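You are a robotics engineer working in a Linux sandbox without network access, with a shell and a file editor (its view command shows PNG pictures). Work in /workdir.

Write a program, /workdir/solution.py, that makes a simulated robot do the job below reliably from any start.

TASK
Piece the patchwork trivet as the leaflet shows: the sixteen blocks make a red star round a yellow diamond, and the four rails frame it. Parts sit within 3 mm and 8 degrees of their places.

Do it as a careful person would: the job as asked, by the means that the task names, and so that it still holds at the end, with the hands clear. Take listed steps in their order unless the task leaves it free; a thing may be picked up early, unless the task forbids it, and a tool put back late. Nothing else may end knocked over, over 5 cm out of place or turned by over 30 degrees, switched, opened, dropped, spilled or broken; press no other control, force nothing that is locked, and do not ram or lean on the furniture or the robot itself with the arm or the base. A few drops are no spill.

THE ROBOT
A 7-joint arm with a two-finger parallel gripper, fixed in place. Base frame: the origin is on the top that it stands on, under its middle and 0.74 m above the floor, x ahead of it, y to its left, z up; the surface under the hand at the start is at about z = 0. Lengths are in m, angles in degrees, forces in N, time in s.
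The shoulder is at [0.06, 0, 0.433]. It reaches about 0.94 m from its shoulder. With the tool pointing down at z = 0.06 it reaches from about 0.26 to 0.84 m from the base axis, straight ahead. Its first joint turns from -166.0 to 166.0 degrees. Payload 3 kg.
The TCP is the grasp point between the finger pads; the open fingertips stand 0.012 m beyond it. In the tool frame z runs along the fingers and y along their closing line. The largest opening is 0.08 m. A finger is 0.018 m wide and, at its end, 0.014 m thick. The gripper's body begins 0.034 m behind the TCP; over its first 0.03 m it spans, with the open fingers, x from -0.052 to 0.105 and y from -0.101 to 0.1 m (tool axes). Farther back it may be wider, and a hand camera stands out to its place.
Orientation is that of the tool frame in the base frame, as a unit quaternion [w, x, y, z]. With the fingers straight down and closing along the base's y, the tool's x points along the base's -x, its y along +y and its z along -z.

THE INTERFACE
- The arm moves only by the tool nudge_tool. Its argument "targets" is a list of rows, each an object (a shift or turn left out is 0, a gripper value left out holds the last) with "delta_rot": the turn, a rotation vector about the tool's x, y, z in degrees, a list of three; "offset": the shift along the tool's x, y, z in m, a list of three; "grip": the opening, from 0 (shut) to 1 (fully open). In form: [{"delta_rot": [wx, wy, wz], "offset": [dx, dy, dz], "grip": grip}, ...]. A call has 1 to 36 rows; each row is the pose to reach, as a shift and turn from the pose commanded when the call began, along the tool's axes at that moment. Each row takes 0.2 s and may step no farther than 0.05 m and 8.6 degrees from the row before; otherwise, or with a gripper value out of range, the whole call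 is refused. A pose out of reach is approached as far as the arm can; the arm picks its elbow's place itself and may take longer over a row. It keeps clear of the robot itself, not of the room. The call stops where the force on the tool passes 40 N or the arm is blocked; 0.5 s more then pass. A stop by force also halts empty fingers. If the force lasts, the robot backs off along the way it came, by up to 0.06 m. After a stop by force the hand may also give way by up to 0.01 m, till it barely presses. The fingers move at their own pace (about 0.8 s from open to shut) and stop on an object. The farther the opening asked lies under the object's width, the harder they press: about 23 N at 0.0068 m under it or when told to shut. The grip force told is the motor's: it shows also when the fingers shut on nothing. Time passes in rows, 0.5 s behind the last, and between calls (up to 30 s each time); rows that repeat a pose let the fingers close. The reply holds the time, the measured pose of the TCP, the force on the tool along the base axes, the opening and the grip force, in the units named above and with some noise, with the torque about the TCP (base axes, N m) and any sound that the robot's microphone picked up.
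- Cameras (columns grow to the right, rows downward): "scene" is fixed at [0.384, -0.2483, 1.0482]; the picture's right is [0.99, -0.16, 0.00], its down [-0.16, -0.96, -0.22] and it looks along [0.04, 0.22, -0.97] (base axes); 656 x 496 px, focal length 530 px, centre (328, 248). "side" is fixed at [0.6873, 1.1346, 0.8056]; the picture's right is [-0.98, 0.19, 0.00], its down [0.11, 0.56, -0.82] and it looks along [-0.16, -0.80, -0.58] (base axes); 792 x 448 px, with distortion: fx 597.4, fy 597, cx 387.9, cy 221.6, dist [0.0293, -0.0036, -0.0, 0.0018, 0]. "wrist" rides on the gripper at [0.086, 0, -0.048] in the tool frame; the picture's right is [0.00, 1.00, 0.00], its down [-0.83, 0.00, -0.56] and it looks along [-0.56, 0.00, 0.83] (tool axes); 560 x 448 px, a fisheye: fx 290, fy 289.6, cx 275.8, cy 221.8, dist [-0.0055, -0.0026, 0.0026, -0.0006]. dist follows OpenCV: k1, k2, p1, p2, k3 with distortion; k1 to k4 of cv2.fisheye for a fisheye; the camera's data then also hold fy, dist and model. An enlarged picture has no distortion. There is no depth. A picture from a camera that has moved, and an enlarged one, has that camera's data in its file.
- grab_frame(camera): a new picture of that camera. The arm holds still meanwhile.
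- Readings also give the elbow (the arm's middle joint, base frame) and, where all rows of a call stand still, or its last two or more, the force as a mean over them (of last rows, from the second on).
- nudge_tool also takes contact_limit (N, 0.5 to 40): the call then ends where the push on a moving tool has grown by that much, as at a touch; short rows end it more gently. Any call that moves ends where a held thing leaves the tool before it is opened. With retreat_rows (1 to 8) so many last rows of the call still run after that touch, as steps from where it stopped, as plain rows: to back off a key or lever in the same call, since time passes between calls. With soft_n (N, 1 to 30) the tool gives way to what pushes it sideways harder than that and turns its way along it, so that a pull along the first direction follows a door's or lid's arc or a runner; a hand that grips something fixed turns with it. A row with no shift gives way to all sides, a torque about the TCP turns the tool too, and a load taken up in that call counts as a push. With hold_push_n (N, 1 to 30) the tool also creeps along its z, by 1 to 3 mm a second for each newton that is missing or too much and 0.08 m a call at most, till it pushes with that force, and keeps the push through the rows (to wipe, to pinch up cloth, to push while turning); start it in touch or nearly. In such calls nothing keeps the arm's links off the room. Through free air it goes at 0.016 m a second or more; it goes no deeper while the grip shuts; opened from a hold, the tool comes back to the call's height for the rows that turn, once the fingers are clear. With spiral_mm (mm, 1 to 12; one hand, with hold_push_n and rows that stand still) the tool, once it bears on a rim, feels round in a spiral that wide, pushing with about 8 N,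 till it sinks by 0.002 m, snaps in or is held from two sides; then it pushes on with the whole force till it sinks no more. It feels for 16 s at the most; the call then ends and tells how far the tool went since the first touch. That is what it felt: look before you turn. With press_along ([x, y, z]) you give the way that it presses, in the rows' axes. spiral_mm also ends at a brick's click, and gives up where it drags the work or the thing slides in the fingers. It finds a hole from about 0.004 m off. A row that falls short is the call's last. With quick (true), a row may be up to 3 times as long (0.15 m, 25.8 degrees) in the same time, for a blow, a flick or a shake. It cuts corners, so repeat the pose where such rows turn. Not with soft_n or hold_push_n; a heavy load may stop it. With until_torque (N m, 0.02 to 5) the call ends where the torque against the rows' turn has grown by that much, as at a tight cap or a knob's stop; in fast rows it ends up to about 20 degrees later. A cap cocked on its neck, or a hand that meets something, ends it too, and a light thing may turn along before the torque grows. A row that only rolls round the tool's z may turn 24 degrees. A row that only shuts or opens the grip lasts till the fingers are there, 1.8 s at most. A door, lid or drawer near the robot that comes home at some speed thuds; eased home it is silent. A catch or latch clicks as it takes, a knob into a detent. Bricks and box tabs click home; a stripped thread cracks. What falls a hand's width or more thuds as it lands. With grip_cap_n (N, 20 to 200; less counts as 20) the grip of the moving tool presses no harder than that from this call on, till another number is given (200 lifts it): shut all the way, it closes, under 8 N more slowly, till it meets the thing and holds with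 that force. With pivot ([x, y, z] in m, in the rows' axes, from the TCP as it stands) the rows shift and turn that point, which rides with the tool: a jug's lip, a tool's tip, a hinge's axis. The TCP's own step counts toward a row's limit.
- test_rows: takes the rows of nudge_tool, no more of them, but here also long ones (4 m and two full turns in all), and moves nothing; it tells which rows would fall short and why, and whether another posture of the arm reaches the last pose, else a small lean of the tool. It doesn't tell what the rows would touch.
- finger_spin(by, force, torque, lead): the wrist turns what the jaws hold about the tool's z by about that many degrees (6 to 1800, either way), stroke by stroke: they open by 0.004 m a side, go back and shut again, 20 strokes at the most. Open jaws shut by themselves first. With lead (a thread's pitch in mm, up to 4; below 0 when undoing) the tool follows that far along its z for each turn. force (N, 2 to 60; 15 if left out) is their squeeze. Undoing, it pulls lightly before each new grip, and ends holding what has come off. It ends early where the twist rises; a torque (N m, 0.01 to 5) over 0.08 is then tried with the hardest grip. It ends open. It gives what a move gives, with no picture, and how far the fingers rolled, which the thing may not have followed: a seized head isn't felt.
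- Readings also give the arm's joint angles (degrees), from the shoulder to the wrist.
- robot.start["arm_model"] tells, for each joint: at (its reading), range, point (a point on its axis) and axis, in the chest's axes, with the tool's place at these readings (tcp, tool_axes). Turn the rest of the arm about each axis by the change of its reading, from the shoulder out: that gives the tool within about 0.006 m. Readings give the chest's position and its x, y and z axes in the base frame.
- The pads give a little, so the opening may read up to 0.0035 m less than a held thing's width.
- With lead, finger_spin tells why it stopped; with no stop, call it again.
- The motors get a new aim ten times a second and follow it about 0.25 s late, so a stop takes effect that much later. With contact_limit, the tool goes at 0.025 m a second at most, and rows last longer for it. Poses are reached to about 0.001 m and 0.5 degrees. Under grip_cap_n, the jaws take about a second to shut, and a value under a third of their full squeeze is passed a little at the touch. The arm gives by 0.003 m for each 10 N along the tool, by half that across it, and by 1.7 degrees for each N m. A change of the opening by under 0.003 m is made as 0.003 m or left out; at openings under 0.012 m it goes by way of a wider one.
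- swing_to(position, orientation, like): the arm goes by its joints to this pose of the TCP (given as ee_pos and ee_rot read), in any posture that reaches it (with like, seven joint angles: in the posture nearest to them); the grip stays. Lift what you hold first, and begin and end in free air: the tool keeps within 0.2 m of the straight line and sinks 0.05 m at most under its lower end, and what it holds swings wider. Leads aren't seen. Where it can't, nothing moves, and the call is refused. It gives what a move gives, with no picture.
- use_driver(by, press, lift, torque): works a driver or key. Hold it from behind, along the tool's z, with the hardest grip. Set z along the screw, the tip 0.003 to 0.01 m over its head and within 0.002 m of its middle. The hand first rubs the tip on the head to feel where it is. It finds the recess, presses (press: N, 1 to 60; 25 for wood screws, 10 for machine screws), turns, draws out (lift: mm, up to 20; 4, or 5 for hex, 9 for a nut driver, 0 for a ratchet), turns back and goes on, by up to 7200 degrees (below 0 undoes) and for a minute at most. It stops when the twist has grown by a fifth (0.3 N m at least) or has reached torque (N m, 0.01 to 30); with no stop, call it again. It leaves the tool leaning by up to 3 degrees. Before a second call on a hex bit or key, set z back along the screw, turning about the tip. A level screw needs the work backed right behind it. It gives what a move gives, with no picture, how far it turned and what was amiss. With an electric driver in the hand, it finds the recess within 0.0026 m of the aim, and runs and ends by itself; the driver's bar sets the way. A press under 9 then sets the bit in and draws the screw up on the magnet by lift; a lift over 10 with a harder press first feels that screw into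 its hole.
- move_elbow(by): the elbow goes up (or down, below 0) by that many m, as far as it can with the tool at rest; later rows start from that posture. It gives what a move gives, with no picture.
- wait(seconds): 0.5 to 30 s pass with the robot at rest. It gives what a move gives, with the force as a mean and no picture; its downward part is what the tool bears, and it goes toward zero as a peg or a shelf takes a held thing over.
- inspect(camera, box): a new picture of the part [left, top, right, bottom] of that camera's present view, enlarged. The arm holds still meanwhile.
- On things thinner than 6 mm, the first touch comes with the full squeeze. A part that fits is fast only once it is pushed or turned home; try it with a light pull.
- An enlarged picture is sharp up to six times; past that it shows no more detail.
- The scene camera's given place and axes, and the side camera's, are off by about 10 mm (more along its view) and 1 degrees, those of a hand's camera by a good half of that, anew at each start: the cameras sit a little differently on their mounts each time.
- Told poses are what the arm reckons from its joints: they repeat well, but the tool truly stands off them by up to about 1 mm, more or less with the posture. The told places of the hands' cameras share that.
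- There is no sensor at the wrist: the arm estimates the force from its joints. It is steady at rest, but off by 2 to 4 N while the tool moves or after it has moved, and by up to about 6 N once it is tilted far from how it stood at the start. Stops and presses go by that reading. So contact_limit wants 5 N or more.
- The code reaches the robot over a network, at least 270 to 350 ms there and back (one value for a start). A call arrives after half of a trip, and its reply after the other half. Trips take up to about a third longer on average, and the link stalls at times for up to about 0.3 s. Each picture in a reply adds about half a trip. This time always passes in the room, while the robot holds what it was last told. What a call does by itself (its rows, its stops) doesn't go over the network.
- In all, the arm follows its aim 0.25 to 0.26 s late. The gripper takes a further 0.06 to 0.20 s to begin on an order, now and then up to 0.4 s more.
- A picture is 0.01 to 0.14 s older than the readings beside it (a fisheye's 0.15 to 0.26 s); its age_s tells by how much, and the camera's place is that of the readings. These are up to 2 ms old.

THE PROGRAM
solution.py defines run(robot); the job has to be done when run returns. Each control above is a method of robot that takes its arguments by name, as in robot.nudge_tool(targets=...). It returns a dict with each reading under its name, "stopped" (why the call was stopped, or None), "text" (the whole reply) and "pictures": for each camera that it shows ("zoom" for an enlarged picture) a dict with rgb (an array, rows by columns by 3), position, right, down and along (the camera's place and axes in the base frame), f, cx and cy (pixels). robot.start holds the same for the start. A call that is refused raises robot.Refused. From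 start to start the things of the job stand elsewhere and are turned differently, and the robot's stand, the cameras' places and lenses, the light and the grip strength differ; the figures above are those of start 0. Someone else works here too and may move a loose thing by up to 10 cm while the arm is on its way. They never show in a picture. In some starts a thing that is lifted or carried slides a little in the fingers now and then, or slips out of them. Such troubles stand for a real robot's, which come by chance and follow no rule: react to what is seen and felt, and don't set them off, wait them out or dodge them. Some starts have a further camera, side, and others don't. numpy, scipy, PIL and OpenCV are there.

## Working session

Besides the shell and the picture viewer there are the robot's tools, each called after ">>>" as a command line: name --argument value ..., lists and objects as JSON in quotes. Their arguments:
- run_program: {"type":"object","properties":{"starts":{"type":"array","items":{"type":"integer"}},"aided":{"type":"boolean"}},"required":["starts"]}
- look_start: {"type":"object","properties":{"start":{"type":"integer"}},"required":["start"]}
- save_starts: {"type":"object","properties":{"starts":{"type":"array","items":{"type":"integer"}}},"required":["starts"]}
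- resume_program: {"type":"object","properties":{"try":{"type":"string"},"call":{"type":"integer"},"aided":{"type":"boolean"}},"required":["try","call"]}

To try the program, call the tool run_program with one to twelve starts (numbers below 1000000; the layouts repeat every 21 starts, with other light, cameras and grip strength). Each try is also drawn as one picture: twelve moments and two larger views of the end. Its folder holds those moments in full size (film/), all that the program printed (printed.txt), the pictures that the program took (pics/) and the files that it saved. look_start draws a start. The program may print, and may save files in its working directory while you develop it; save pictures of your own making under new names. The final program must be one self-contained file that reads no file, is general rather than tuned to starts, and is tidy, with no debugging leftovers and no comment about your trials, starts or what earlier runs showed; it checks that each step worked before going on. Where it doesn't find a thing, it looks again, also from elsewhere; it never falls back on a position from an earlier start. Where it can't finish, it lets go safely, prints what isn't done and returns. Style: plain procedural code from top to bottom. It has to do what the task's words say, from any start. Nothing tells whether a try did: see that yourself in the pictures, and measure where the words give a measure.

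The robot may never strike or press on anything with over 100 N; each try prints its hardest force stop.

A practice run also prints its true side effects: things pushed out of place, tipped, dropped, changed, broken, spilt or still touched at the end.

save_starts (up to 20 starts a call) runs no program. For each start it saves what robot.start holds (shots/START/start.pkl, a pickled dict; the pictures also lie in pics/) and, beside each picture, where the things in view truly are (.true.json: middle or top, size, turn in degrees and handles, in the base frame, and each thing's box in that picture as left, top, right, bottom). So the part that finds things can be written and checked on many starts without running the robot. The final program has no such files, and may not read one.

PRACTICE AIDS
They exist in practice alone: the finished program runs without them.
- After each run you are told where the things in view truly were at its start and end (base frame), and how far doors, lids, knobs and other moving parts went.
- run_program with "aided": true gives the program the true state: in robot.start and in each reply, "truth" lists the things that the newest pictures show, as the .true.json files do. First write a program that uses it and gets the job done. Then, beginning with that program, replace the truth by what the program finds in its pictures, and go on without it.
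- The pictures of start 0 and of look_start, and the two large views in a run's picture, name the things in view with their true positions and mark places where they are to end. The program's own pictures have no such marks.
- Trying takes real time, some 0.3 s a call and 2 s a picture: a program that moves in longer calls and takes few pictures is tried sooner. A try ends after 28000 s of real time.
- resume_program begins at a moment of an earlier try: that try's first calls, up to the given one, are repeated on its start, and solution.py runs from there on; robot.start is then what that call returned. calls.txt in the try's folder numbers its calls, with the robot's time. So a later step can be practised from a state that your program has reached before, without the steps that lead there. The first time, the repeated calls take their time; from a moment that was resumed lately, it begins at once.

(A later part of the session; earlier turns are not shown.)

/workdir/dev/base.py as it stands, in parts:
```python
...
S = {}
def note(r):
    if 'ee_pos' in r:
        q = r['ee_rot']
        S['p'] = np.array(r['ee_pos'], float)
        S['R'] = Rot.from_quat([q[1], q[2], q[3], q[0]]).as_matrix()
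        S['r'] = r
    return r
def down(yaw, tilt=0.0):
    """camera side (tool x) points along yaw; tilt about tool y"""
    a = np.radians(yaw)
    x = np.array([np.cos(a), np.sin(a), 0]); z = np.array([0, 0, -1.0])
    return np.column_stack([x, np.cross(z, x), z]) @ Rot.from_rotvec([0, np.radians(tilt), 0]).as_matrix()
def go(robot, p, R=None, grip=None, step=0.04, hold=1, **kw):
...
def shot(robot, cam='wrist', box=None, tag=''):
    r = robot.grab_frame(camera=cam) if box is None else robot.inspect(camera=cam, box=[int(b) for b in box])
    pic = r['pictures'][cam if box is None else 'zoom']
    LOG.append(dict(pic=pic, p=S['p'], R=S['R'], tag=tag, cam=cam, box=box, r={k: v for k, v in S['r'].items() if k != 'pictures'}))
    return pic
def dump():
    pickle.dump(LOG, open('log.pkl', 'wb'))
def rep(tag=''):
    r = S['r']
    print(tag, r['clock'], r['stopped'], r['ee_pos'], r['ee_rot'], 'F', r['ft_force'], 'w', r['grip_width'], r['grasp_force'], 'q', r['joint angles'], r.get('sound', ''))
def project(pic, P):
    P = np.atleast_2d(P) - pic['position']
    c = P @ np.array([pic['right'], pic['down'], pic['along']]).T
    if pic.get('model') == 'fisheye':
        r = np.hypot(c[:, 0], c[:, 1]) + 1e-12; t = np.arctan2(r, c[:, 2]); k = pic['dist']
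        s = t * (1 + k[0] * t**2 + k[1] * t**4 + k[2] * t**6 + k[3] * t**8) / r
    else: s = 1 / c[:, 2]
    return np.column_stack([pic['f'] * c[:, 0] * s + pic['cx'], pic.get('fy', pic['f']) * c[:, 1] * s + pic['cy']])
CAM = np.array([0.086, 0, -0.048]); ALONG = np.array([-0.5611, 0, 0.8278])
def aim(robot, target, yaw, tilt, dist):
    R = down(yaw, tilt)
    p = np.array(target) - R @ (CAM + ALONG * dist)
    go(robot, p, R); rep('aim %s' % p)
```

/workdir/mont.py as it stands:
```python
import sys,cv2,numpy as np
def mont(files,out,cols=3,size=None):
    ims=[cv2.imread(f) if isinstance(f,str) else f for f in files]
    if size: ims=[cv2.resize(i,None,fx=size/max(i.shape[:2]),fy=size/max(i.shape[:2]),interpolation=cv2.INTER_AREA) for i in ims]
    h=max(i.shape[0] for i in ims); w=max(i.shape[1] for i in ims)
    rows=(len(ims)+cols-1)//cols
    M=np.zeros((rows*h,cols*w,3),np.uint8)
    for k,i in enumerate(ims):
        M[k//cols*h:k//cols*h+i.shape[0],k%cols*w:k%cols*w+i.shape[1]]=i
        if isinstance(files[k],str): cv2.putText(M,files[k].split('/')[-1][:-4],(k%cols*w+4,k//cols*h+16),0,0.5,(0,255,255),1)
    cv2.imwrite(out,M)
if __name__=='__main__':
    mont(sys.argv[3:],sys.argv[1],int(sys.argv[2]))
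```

View /workdir/tmp/b.png

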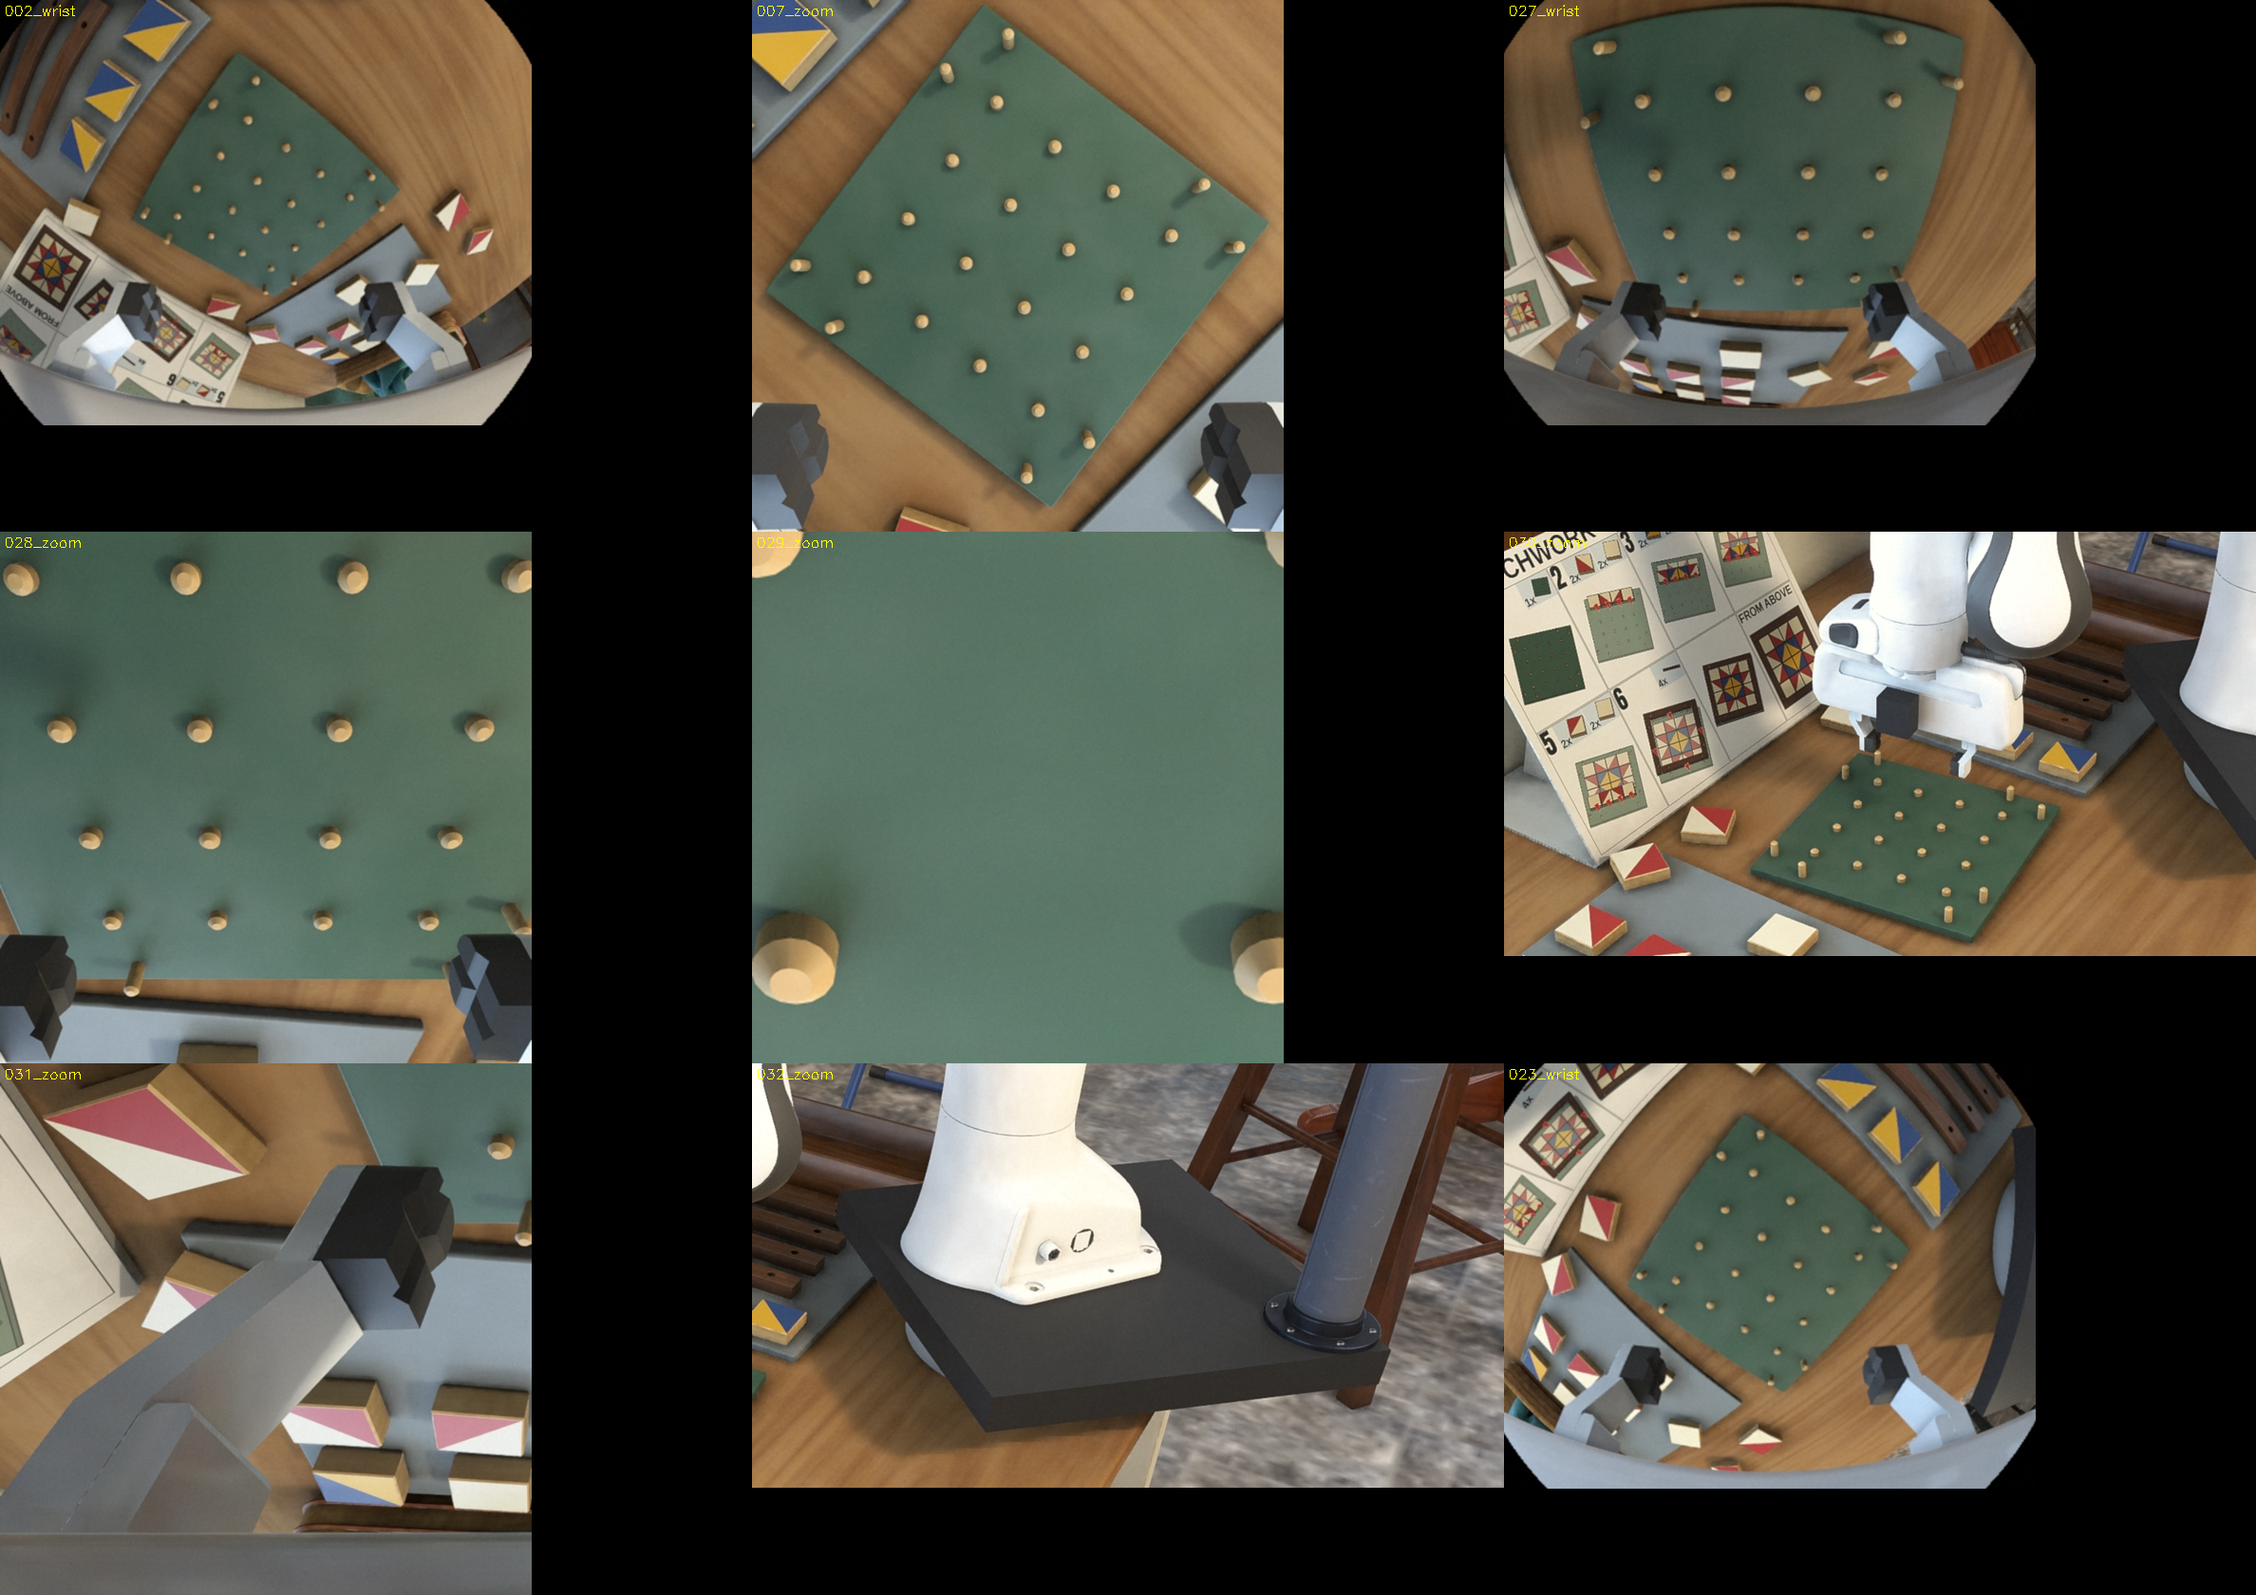

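```bash
cd /workdir; cat > dev/fit1.py <<'EOF'
import sys; sys.path.insert(0,'/workdir/dev')
from base import *
from scipy.optimize import least_squares
from scipy.spatial import ConvexHull
L = pickle.load(open('runs/005_start0/log.pkl','rb'))
views=[l for l in L[:16] if l['box'] is not None]
def corrected(pic,he):
    A=np.array([pic['right'],pic['down'],pic['along']]).T
    u,_,vt=np.linalg.svd(A); A=u@vt
    v=dict(pic); v['position']=pic['position']+A@he[:3]; B=A@Rot.from_rotvec(he[3:6]).as_matrix()
    v['right'],v['down'],v['along']=B.T
    if len(he)>6: v['f']=pic['f']*(1+he[6])
    return v
def pegs(g):
    pitch,h,r,c,a,b,b2,H,r2,c2=g
    out=[((i-1.5)*pitch,(j-1.5)*pitch,h,r,c) for i in range(4) for j in range(4)]
    for k in range(4):
        Rk=Rot.from_rotvec([0,0,k*np.pi/2]).as_matrix()[:2,:2]
        for bb in (b,b2):
            x,y=Rk@[bb,a]; out.append((x,y,H,r2,c2))
    return out
ang=np.linspace(0,2*np.pi,48,endpoint=False)
def pegpts(pg):
    x,y,h,r,c=pg
    return np.vstack([np.column_stack([x+rr*np.cos(ang),y+rr*np.sin(ang),np.full(48,z)]) for rr,z in((r,0),(r,h-c),(r-c,h))])
def world(P,b): return P@Rot.from_rotvec([b[4],b[5],0]).as_matrix().T@Rot.from_rotvec([0,0,b[3]]).as_matrix().T+b[:3]
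def chroma(pic):
    im=pic['rgb'].astype(np.float32)+4
    return (im[...,0]-im[...,1])/(im[...,0]+im[...,1])
# coarse: blobs
he=np.zeros(7); b=np.array([.421,.043,.008,np.radians(52),0,0]); g=np.array([.046,.006,.004,.002,.104,-.088,.068,.018,.0035,.001])
obs=[]
for l in views:
    ch=cv2.GaussianBlur(chroma(l['pic']),(0,0),1)
    n,lab,st,cen=cv2.connectedComponentsWithStats((ch>-0.0).astype(np.uint8))
    cen=cen[(st[:,4]>40)&(st[:,4]<2000)]
    uv=project(l['pic'],world(np.array([(p[0],p[1],p[2]/2) for p in pegs(g)]),b))
    d=np.linalg.norm(uv[:,None]-cen[None],axis=2)
    print(np.round(d.min(1)))
    obs.append([(i,cen[d[i].argmin()]) for i in range(24) if d[i].min()<(30 if i<16 else 30)])
def res(x):
    out=[]
    gg=g.copy(); gg[[0,4,5,6]]=x[10:14]
    P=world(np.array([(p[0],p[1],p[2]/2) for p in pegs(gg)]),np.r_[x[6:10],0,0])
    for l,o in zip(views,obs):
        uv=project(corrected(l['pic'],x[:6]),P)
        out+= [uv[i]-c for i,c in o]
    return np.ravel(out)
s=least_squares(res,np.r_[he[:6],b[:4],g[[0,4,5,6]]],loss='cauchy',f_scale=2,x_scale=.001)
print(s.x, np.median(abs(s.fun)))
he[:6]=s.x[:6]; b[:4]=s.x[6:10]; g[[0,4,5,6]]=s.x[10:14]
dirs=np.column_stack([np.cos(ang[::3]),np.sin(ang[::3])])
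def profile(ch,uv,n,reach):
    t=np.arange(-reach,reach+.01,0.5)
    X=(uv[:,0,None]+n[:,0,None]*t).astype(np.float32);Y=(uv[:,1,None]+n[:,1,None]*t).astype(np.float32)
    p=cv2.remap(ch,X,Y,cv2.INTER_LINEAR,borderMode=cv2.BORDER_REPLICATE)
    gr=-(p[:,2:]-p[:,:-2]); k=gr.argmax(1); w=np.clip(gr-0.5*gr.max(1,keepdims=True),0,None)
    w*=abs(np.arange(gr.shape[1])[None]-k[:,None])<5
    return (w*t[1:-1]).sum(1)/(w.sum(1)+1e-9), gr.max(1)
def model(g,e):
    P=np.vstack([pegpts(p) for p in pegs(g)])
    t=np.linspace(-.9,.9,25); E=[]
    for z in (0,-e[1]):
      for k in range(4):
        E.append(np.column_stack([t*.115,np.full(25,e[0]),np.full(25,z)])@Rot.from_rotvec([0,0,k*np.pi/2]).as_matrix().T)
    return np.vstack([P]+E)
e=np.array([.115,.008]); dv=np.zeros((8,6))
for it in range(4):
    O=[]
    for vi,l in enumerate(views):
        v=corrected(corrected(l['pic'],he),dv[vi]); ch=cv2.GaussianBlur(chroma(l['pic']),(0,0),0.6)
        uv=project(v,world(model(g,e),b)); idx=[];N=[]
        for i in range(24):
            u=uv[i*144:(i+1)*144]; idx+=list(i*144+(u@dirs.T).argmax(0)); N+=list(dirs)
        c0=project(v,b[:3])[0]
        for k in range(4):
            u=uv[24*144+k*25:][:25]; t=u[-1]-u[0]; n=np.array([t[1],-t[0]])/np.hypot(*t); n*=np.sign(n@(u[12]-c0))
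            u2=uv[24*144+100+k*25:][:25]
            if n@(u2[12]-u[12])>0: continue
            idx+=list(24*144+k*25+np.arange(25)); N+=[-n]*25
        idx=np.array(idx);N=np.array(N); u=uv[idx]
        off,st=profile(ch,u,N,4)
        ok=(st>0.04)&(u.min(1)>6)&(u.max(1)<553)&~((u[:,1]>415)&(abs(u[:,0]-280)>190))
        O.append((idx[ok],N[ok],u[ok]+N[ok]*off[ok,None]))
    free=it>=2
    def res(x):
        P=world(model(x[13:23],np.r_[x[23],.008]),x[7:13]); out=[]
        D=x[24:].reshape(8,6)
        for vi,(l,(idx,N,m)) in enumerate(zip(views,O)):
            out.append(((project(corrected(corrected(l['pic'],x[:7]),D[vi]),P[idx])-m)*N).sum(1))
        out.append((D/np.r_[[.0003]*3,[.001]*3]).ravel()*0.5); out.append([x[6]*1e4])
        return np.concatenate(out)
    s=least_squares(res,np.r_[he,b,g,e[0],dv.ravel()],loss='soft_l1',f_scale=.5,x_scale=.001,max_nfev=15)
    he,b,g,e[0],dv=s.x[:7],s.x[7:13],s.x[13:23],s.x[23],s.x[24:].reshape(8,6)
    print('he',he*1000,'b',b[:3]*1000,np.degrees(b[3:]),'g',g*1000,e*1000,np.median(abs(s.fun)))
print(dv*1000)
pickle.dump((he,b,g),open('tmp/fit1.pkl','wb'))
EOF
python dev/fit1.py
```

```text
[ 4.  5.  6.  7.  4.  5.  6.  7.  5.  5.  6.  7.  5.  5.  6.  7.  4. 14.  7.  8. 49. 53. 70. 50.]
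[ 7.  7.  8.  8.  7.  7.  8.  9.  7.  8.  8.  9.  7.  8.  9.  9.  5. 16.  8.  7. 10.  6.  8. 15.]
[ 5.  6.  6.  7.  6.  6.  7.  8.  6.  7.  8.  8.  7.  8.  8.  9.  5. 16. 66. 68. 70. 60.  8. 15.]
[ 3.  3.  3.  3.  4.  4.  4.  4.  5.  5.  5.  5.  6.  6.  6.  6.  5. 10. 50. 55. 74. 52.  5. 15.]
[  5.   6.   6.   7.   6.   7.   7.   9.   6.   7.   9.  10.   7.   8.  10.  11. 129.  98.  59.  96.  70.  59.  21.  78.]
[ 6.  6.  7.  8.  5.  6.  6.  7.  5.  5.  6.  6.  4.  5.  5.  6.  6. 12.  7. 14. 60. 74. 57. 49.]
[ 8.  9.  9.  9.  7.  8.  8.  8.  7.  7.  7.  7.  6.  6.  6.  7. 77. 61.  1. 16.  9.  6. 70. 67.]
[ 14.  15.  16.  18.  11.  12.  13.  14.   9.  10.  11.  11.   8.   9.   9.   9. 204.  20. 211. 164.  17. 144.  58.  73.]
[ 0.0013  0.0051 -0.0026  0.0038 -0.0035  0.0069  0.4202  0.0424  0.0106  0.9083  0.046   0.1037 -0.0861  0.0637] 0.26072666523681676
he [ 0.5608  5.0811 -4.1158  0.9783 -0.6353  0.6806 -0.008 ] b [420.385   42.3281  12.8114] [52.4162  0.0622  0.0162] g [ 46.1087   6.9747   4.2255   2.7975 103.8636 -86.3173  63.9229  16.3174   3.6688   2.699 ] [114.6364   8.    ] 0.23502295654379945
he [ 0.6265  4.9538 -3.7913  0.9266 -0.981   1.3101 -0.0059] b [420.4072  42.2992  12.5691] [52.3768  0.0579  0.0198] g [ 46.0926   7.0541   4.2578   2.9444 103.8296 -86.3272  63.9001  15.4557   3.7317   1.8582] [114.5915   8.    ] 0.21311760263443139
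he [ 0.6197  4.9715 -3.8118  0.9461 -0.9542  1.2683 -0.0064] b [420.4064  42.2992  12.5967] [52.3797  0.0597  0.02  ] g [ 46.092    7.003    4.258    2.8977 103.8269 -86.3258  63.9012  15.3949   3.7296   1.7937] [114.5884   8.    ] 0.21307512899568337
he [ 0.6248  4.9688 -3.8169  0.9467 -0.9713  1.2956 -0.0065] b [420.4069  42.3001  12.591 ] [52.3776  0.0598  0.0199] g [ 46.0938   6.9836   4.2578   2.8778 103.8306 -86.3297  63.9039  15.32     3.7298   1.7189] [114.593   8.   ] 0.2153877824375534
[[-0.1997 -0.3698  0.1215 -1.1466 -0.3853  0.132 ]
 [-0.1377  0.08    0.1958  3.2085  0.1879  0.3315]
 [ 0.246   0.0309 -0.0975  0.3654  0.1412  0.0764]
 [-0.1274 -0.0753 -0.1302 -0.6804  0.4826 -0.0957]
 [ 0.049   0.1037 -0.1632 -0.1896  0.2013  0.1285]
 [-0.2322  0.1726 -0.2026  1.5915 -0.1442 -0.1158]
 [ 0.1506 -0.6889  0.1305 -1.4455  0.1845 -0.0381]
 [ 0.3206  0.3415  0.1403  0.1837 -0.8225 -0.4381]]
```

```bash
cd /workdir; cat > dev/e2.py <<'EOF'
def corrected(pic,he):
    A=np.array([pic['right'],pic['down'],pic['along']]).T
    v=dict(pic); v['position']=pic['position']+A@he[:3]; B=A@Rot.from_rotvec(he[3:6]).as_matrix()
    v['right'],v['down'],v['along']=B.T
    return v
HE=np.array([0.62,4.97,-3.82,.95,-.97,1.3])/1000
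def zoom(robot,P,half,tag=''):
    R=S['R']; pic=dict(robot.start['pictures']['wrist'])
    A=R@np.array([[0,1,0],[-.8278,0,-.5611],[-.5611,0,.8278]]).T
    pic['position']=S['p']+R@CAM; pic['right'],pic['down'],pic['along']=A.T
    u,v=project(corrected(pic,HE),P)[0]
    return shot(robot,box=[max(0,u-half),max(0,v-half),min(560,u+half),min(448,v+half)],tag=tag)
def grip(robot,w):
    note(robot.nudge_tool(targets=[{'grip':w/0.08}])); rep('grip')
def run(robot):
    note(robot.start)
    a=np.radians(52.38); B=lambda x,y,z: np.array([.4204+x*np.cos(a)-y*np.sin(a),.0423+x*np.sin(a)+y*np.cos(a),z])
    # pegs from the side
    go(robot,B(0,0.02,.12),down(142.4)); rep()
    grip(robot,0)
    shot(robot,box=[216,290,336,410])
    for xy in [(0,0),(0.0,0.14)]:
        go(robot,B(*xy,.04)); rep()
        zoom(robot,B(-.023,.023,.012),40)
        note(robot.wait(seconds=0.5)); print(S['r']['mean force'])
        go(robot,B(*xy,.005),contact_limit=6,step=0.003); rep('touch')
        note(robot.wait(seconds=0.5)); print(S['r']['mean force'],S['p'])
        for k in range(3):
            note(robot.nudge_tool(targets=[{'offset':[0,0,0.001 if k<1 else -0.002]}]*3)); print(S['r']['mean force'],S['p'])
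        if xy[1]==0:
            zoom(robot,B(-.023,.023,.012),40); zoom(robot,B(.064,.104,.015),40)
        else:
            go(robot,B(*xy,.04)); go(robot,B(-.0,.16,.04),down(232.4));go(robot,B(-.0,.16,.02))
            zoom(robot,B(-.086,.104,.015),40); zoom(robot,B(.064,.104,.015),40)
        go(robot,S['p']+[0,0,.04])
    # block
    P=np.array([.431,.301,.007])
    go(robot,P+[0,0,.07],down(141),grip=1); rep()
    zoom(robot,P,70,'block')
    go(robot,P+[0,0,.015]); rep()
    zoom(robot,P,90,'block2')
    grip(robot,0)
    go(robot,P+[0,0,.07]); rep()
    shot(robot,box=[186,250,366,420],tag='held')
    go(robot,[.5,.35,.2]); 
    R=down(270,0)@Rot.from_rotvec([0,-np.radians(100),0]).as_matrix()
    print(R)
    go(robot,[.5,.4,.3],R); rep()
    u,v=project(robot.start['pictures']['side'],S['p'])[0]
    shot(robot,'side',box=[u-45,v-35,u+45,v+35])
    dump()
EOF
cat dev/base.py dev/e2.py > solution.py
```

```text
(no output)
```

>>> run_program --starts '[0]'

```text
start 0: the program ran to its end; ended at 59 s after 38 calls; force stops 0; side effects: qt block01 is still touched; picture: runs/006_start0/film.png
truly, at the start (base frame, m): trivet backboard middle [0.421, 0.043, 0.013], turned 52.0 degrees; cream quilt block middle [0.741, 0.249, 0.015], turned 134.0 degrees; red and cream quilt block middle [0.431, 0.301, 0.007], turned -129.0 degrees; red and cream quilt block middle [0.688, 0.302, 0.015], turned 135.0 degrees; cream quilt block middle [0.567, 0.182, 0.015], turned -132.0 degrees; red and cream quilt block middle [0.734, 0.136, 0.015], turned -44.0 degrees; blue and yellow quilt block middle [0.283, -0.102, 0.015], turned -42.0 degrees; blue and yellow quilt block middle [0.794, 0.196, 0.015], turned 133.0 degrees; red and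 cream quilt block middle [0.628, 0.242, 0.015], turned 46.0 degrees; red and cream quilt block middle [0.681, 0.189, 0.015], turned 42.0 degrees; blue and yellow quilt block middle [0.336, -0.155, 0.015], turned 45.0 degrees; blue and yellow quilt block middle [0.23, -0.049, 0.015], turned -43.0 degrees; red and cream quilt block middle [0.684, 0.048, 0.015], turned -76.0 degrees; cream quilt block middle [0.437, -0.196, 0.013], turned -41.0 degrees; red and cream quilt block middle [0.612, -0.018, 0.007], turned -19.0 degrees; red and cream quilt block middle [0.487, 0.389, 0.007], turned 9.0 degrees
truly, at the end (base frame, m): trivet backboard middle [0.421, 0.043, 0.013], turned 52.0 degrees; cream quilt block middle [0.741, 0.249, 0.015], turned 134.0 degrees; red and cream quilt block middle [0.501, 0.416, 0.302], turned 0.0 degrees; red and cream quilt block middle [0.688, 0.302, 0.015], turned 135.0 degrees; cream quilt block middle [0.567, 0.182, 0.015], turned -132.0 degrees; red and cream quilt block middle [0.734, 0.136, 0.015], turned -44.0 degrees; blue and yellow quilt block middle [0.283, -0.102, 0.015], turned -42.0 degrees; blue and yellow quilt block middle [0.794, 0.196, 0.015], turned 133.0 degrees; red and cream quilt block middle [0.628, 0.242, 0.015], turned 46.0 degrees; red and cream quilt block middle [0.681, 0.189, 0.015], turned 42.0 degrees; blue and yellow quilt block middle [0.336, -0.155, 0.015], turned 45.0 degrees; blue and yellow quilt block middle [0.23, -0.049, 0.015], turned -43.0 degrees; red and cream quilt block middle [0.684, 0.048, 0.015], turned -76.0 degrees; cream quilt block middle [0.437, -0.196, 0.013], turned -41.0 degrees; red and cream quilt block middle [0.612, -0.018, 0.007], turned -19.0 degrees; red and cream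 quilt block middle [0.487, 0.389, 0.007], turned 9.0 degrees
 2.5 None [0.4045, 0.0548, 0.1198] [0.001, 0.321, 0.947, 0.0] F [-1.5, -1.1, 0.5] w 0.0799 0.0 q [12.3, 17.5, -0.6, 161.7, 10.5, 0.8, 38.7] 
grip 4.2 None [0.4042, 0.0547, 0.1195] [0.001, 0.321, 0.947, 0.0] F [-0.6, -1.4, 1.2] w 0.0 18.1 q [12.2, 17.5, -0.5, 161.7, 10.5, 0.7, 38.7] 
 6.4 None [0.4206, 0.0423, 0.0403] [0.0, 0.322, 0.947, 0.0] F [-0.3, -1.4, 1.1] w 0.0 17.9 q [6.2, 36.2, 2.5, 152.6, 9.6, -9.0, 36.3] 
[-0.35, -1.43, 0.92]
touch 10.7 stopped in row 8: the force on the tool changed by as much as was asked; the commanded pose now lies on the row's line, as far along as the tool got [0.4202, 0.042, 0.0231] [0.0, 0.322, 0.947, 0.0] F [-2.6, -0.7, 5.6] w 0.0 17.8 q [5.8, 39.9, 2.8, 150.8, 9.4, -10.9, 36.2] 
[-0.4, -0.64, 2.41] [0.4203 0.0419 0.0231]
[-0.03, -0.87, 4.57] [0.4202 0.042  0.0231]
[0.73, -0.99, 0.23] [0.4203 0.042  0.024 ]
[-0.07, -1.17, 0.11] [0.4204 0.0421 0.0261]
 20.8 None [0.3095, 0.1281, 0.0406] [0.001, 0.322, 0.947, 0.0] F [-0.1, -1.5, 0.6] w 0.0 17.8 q [18.9, 37.9, 11.5, 163.7, 19.2, -22.2, 47.7] 
[0.04, -1.51, 0.51]
touch 25.9 stopped in row 11: the force on the tool changed by as much as was asked; the commanded pose now lies on the row's line, as far along as the tool got [0.31, 0.1283, 0.0123] [0.0, 0.322, 0.947, 0.0] F [-0.1, -1.1, 0.2] w 0.0 18.2 q [18.6, 44.9, 11.0, 160.0, 18.2, -25.5, 47.4] 
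[-0.29, -1.17, 0.52] [0.3101 0.1283 0.0122]
[-0.42, -1.25, 3.52] [0.3101 0.1283 0.0122]
[-0.54, -0.91, 0.64] [0.3103 0.1285 0.0132]
[0.15, -0.88, 0.11] [0.3102 0.1285 0.0153]
 43.5 None [0.4311, 0.3019, 0.0773] [0.0, 0.331, 0.944, -0.001] F [-0.8, -2.0, 0.5] w 0.0799 0.0 q [53.3, 34.9, -9.4, 135.1, 27.3, 11.8, 57.4] 
 45.5 None [0.4309, 0.3004, 0.0218] [0.0, 0.331, 0.944, -0.001] F [-0.1, -1.0, -0.3] w 0.0799 0.0 q [48.7, 44.1, -4.5, 130.5, 29.3, 6.4, 55.0] 
grip 48.0 None [0.431, 0.3004, 0.0219] [0.0, 0.331, 0.944, -0.001] F [0.1, -1.2, -0.3] w 0.0439 23.1 q [48.7, 44.1, -4.5, 130.5, 29.3, 6.4, 55.0] 
 49.5 None [0.4302, 0.3009, 0.0774] [0.0, 0.331, 0.944, 0.001] F [0.5, -1.4, -0.1] w 0.0439 22.9 q [53.1, 34.7, -9.1, 135.5, 27.6, 11.3, 57.1] 
[[ 0.     -1.      0.    ]
 [ 0.1736  0.      0.9848]
 [-0.9848  0.      0.1736]]
 57.9 None [0.5008, 0.4005, 0.3] [0.543, -0.453, 0.456, 0.54] F [0.1, 3.9, 0.0] w 0.0439 22.3 q [78.4, 46.7, -53.7, 132.1, 142.7, 115.5, -142.5]
```

```bash
cd /workdir; python - <<'EOF'
import glob
from mont import mont
mont(sorted(glob.glob('runs/006_start0/pics/*zoom.png')),'tmp/b.png',4,size=420)
EOF
```

```text
(no output)
```

View /workdir/tmp/b.png

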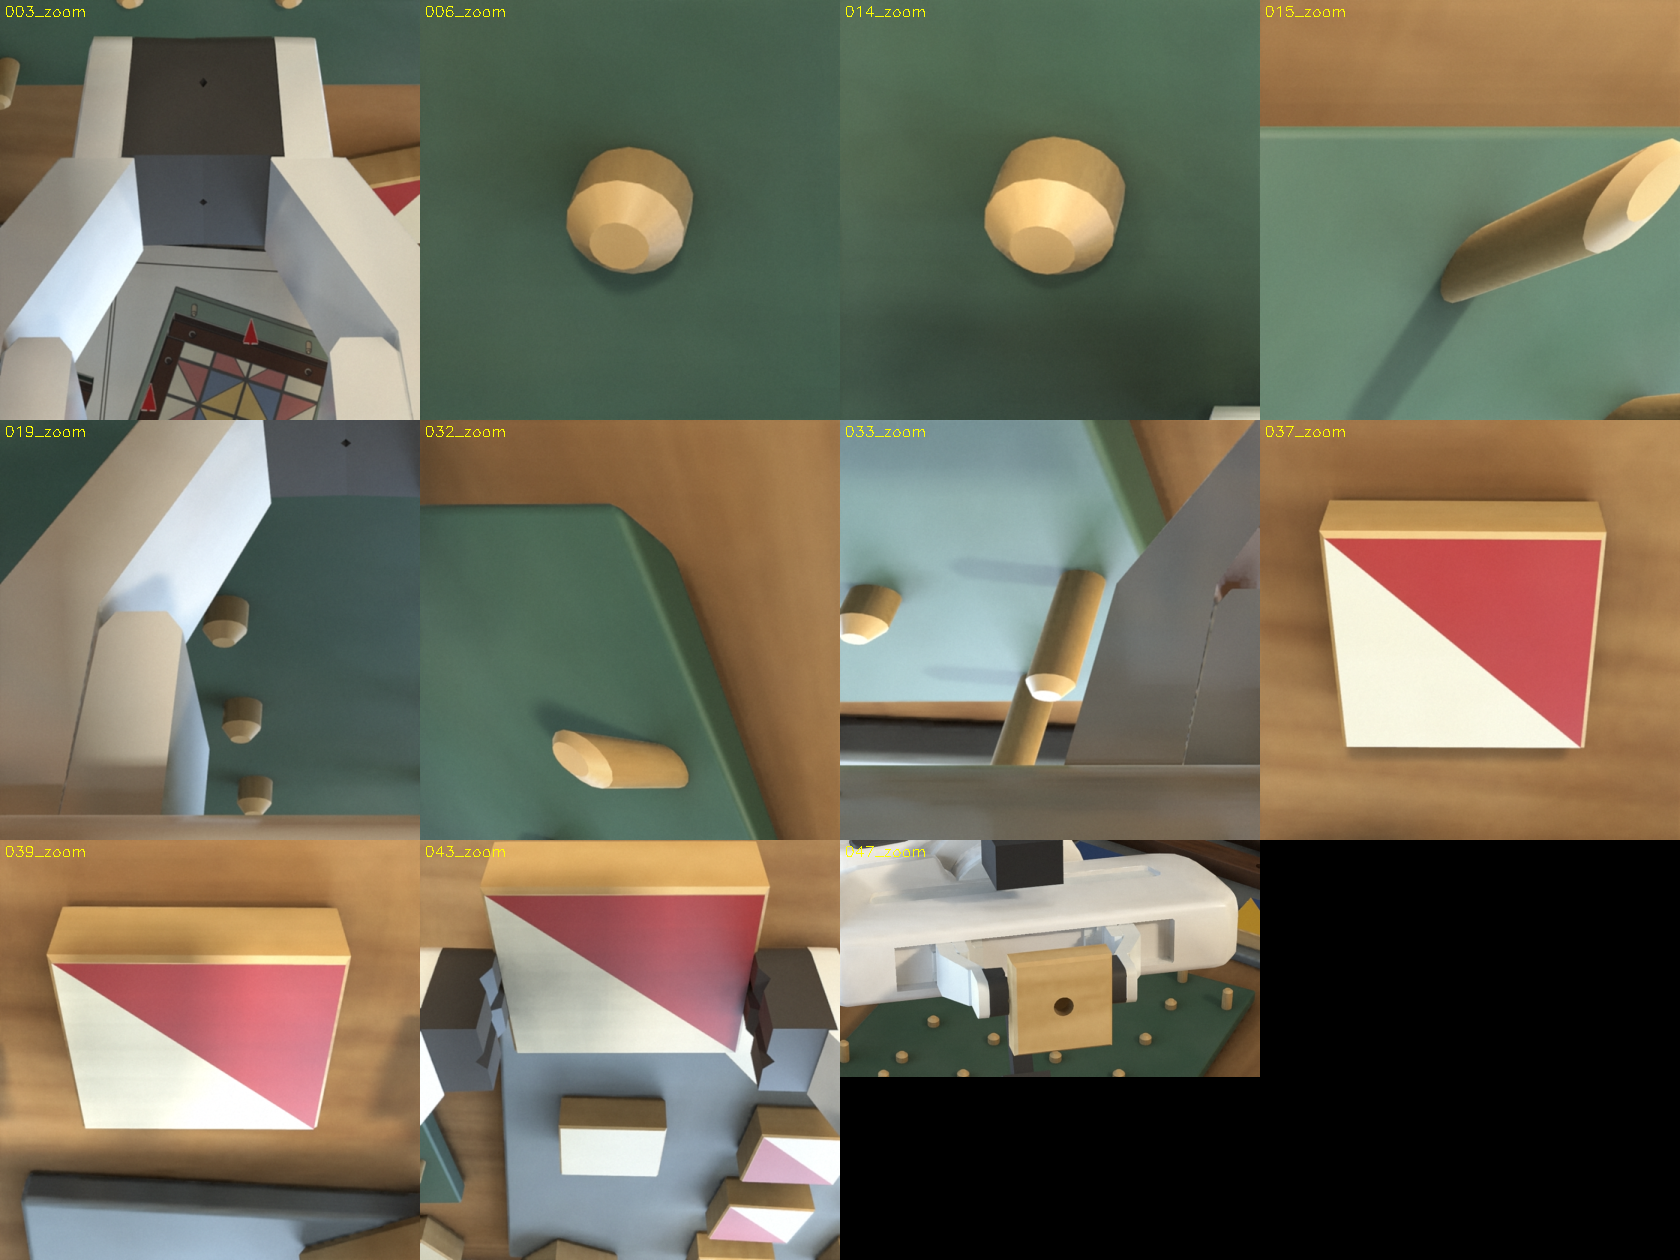

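```bash
cd /workdir; python - <<'EOF'
import pickle,numpy as np
from scipy.spatial.transform import Rotation as Rot
np.set_printoptions(precision=4,suppress=True,linewidth=150)
for i in range(0,21,3):
    s=pickle.load(open(f'shots/{i}/start.pkl','rb')); w=s['pictures']['wrist']; R=np.array(s['arm_model']['tool_axes']).T
    print(i,R.T@(w['position']-s['ee_pos']),R.T@w['right'],R.T@w['along'],w['f'],w['fy'],w['cx'],w['cy'],w['dist'], s['arm_model']['point'][0], s['joint angles'])
EOF
cat > dev/e3.py <<'EOF'
def polar(r,az,z): return np.array([0.06+r*np.cos(np.radians(az)),r*np.sin(np.radians(az)),z])
def run(robot):
    note(robot.start)
    b=[t for t in robot.start['truth'] if 'board' in t['name']][0]['centre']
    az0=np.degrees(np.arctan2(b[1],b[0]-0.06))
    az=np.degrees(np.arctan2(S['p'][1],S['p'][0]-0.06))
    go(robot,polar(.47,az,.36),down(az+225,10))
    for a in np.linspace(az,az0+60,4)[1:]:
        go(robot,polar(.47,a,.36),down(a+270,25))
    for a in az0+np.arange(60,-71,-10):
        go(robot,polar(.47,a,.36),down(a+270,25)); rep()
        shot(robot,tag='sweep')
    for a in az0+np.arange(-45,1,45):
        go(robot,polar(.45,a,.3),down(a+225,10))
    b[2]=0.011
    for yaw,tilt,dist in[(180,0,.24),(100,0,.24),(270,0,.24),(350,0,.24)]:
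        if yaw==270: aim(robot,b,az0+180,0,.24)
        aim(robot,b,az0+yaw,tilt,dist)
        shot(robot,tag='calw')
        shot(robot,box=[276-140, 222-132, 276+140, 222+92],tag='cal')
    dump()
EOF
cat dev/base.py dev/e3.py > solution.py
```

```text
0 [ 0.085  -0.0011 -0.0478] [ 0.0001  1.     -0.0008] [-0.5618  0.0007  0.8274] 290.0 289.6 275.8 221.8 [-0.0055 -0.0026  0.0026 -0.0006] [0.06, 0.0, 0.0] [28.9, -3.1, 2.0, 137.3, 0.1, 45.9, 30.8]
3 [ 0.0861  0.0016 -0.0483] [-0.0004  1.      0.0015] [-0.5638 -0.0014  0.8259] 290.0 289.6 275.8 221.8 [-0.0055 -0.0026  0.0026 -0.0006] [0.06, 0.0, 0.0] [36.2, 4.8, 1.1, 134.2, -0.2, 40.9, 37.4]
6 [ 0.0869  0.0011 -0.0482] [ 0.0004  1.     -0.0002] [-0.5622  0.0005  0.827 ] 290.0 289.6 275.8 221.8 [-0.0055 -0.0026  0.0026 -0.0006] [0.06, 0.0, 0.0] [20.0, -1.0, 0.6, 141.9, 0.0, 39.1, 20.6]
9 [ 0.0866 -0.0014 -0.0481] [-0.001   1.      0.0011] [-0.5629 -0.0014  0.8265] 290.0 289.6 275.8 221.8 [-0.0055 -0.0026  0.0026 -0.0006] [0.06, 0.0, 0.0] [37.8, 5.6, 0.9, 134.2, -0.1, 40.2, 38.7]
12 [ 0.0839  0.0006 -0.0483] [ 0.0004  1.     -0.0001] [-0.5627  0.0003  0.8266] 290.0 289.6 275.8 221.8 [-0.0055 -0.0026  0.0026 -0.0006] [0.06, 0.0, 0.0] [1.8, -10.1, -4.8, 149.7, -1.3, 40.4, -1.9]
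15 [ 0.0869 -0.0011 -0.0484] [-0.0003  1.     -0.001 ] [-0.5614  0.0007  0.8276] 290.0 289.6 275.8 221.8 [-0.0055 -0.0026  0.0026 -0.0006] [0.06, 0.0, 0.0] [33.2, 3.0, 0.1, 138.1, 0.0, 38.9, 33.3]
18 [ 0.0846  0.0002 -0.0482] [-0.0002  1.     -0.001 ] [-0.563   0.0008  0.8264] 290.0 289.6 275.8 221.8 [-0.0055 -0.0026  0.0026 -0.0006] [0.06, 0.0, 0.0] [4.2, -6.2, -3.3, 150.9, -0.6, 35.3, 1.4]
```

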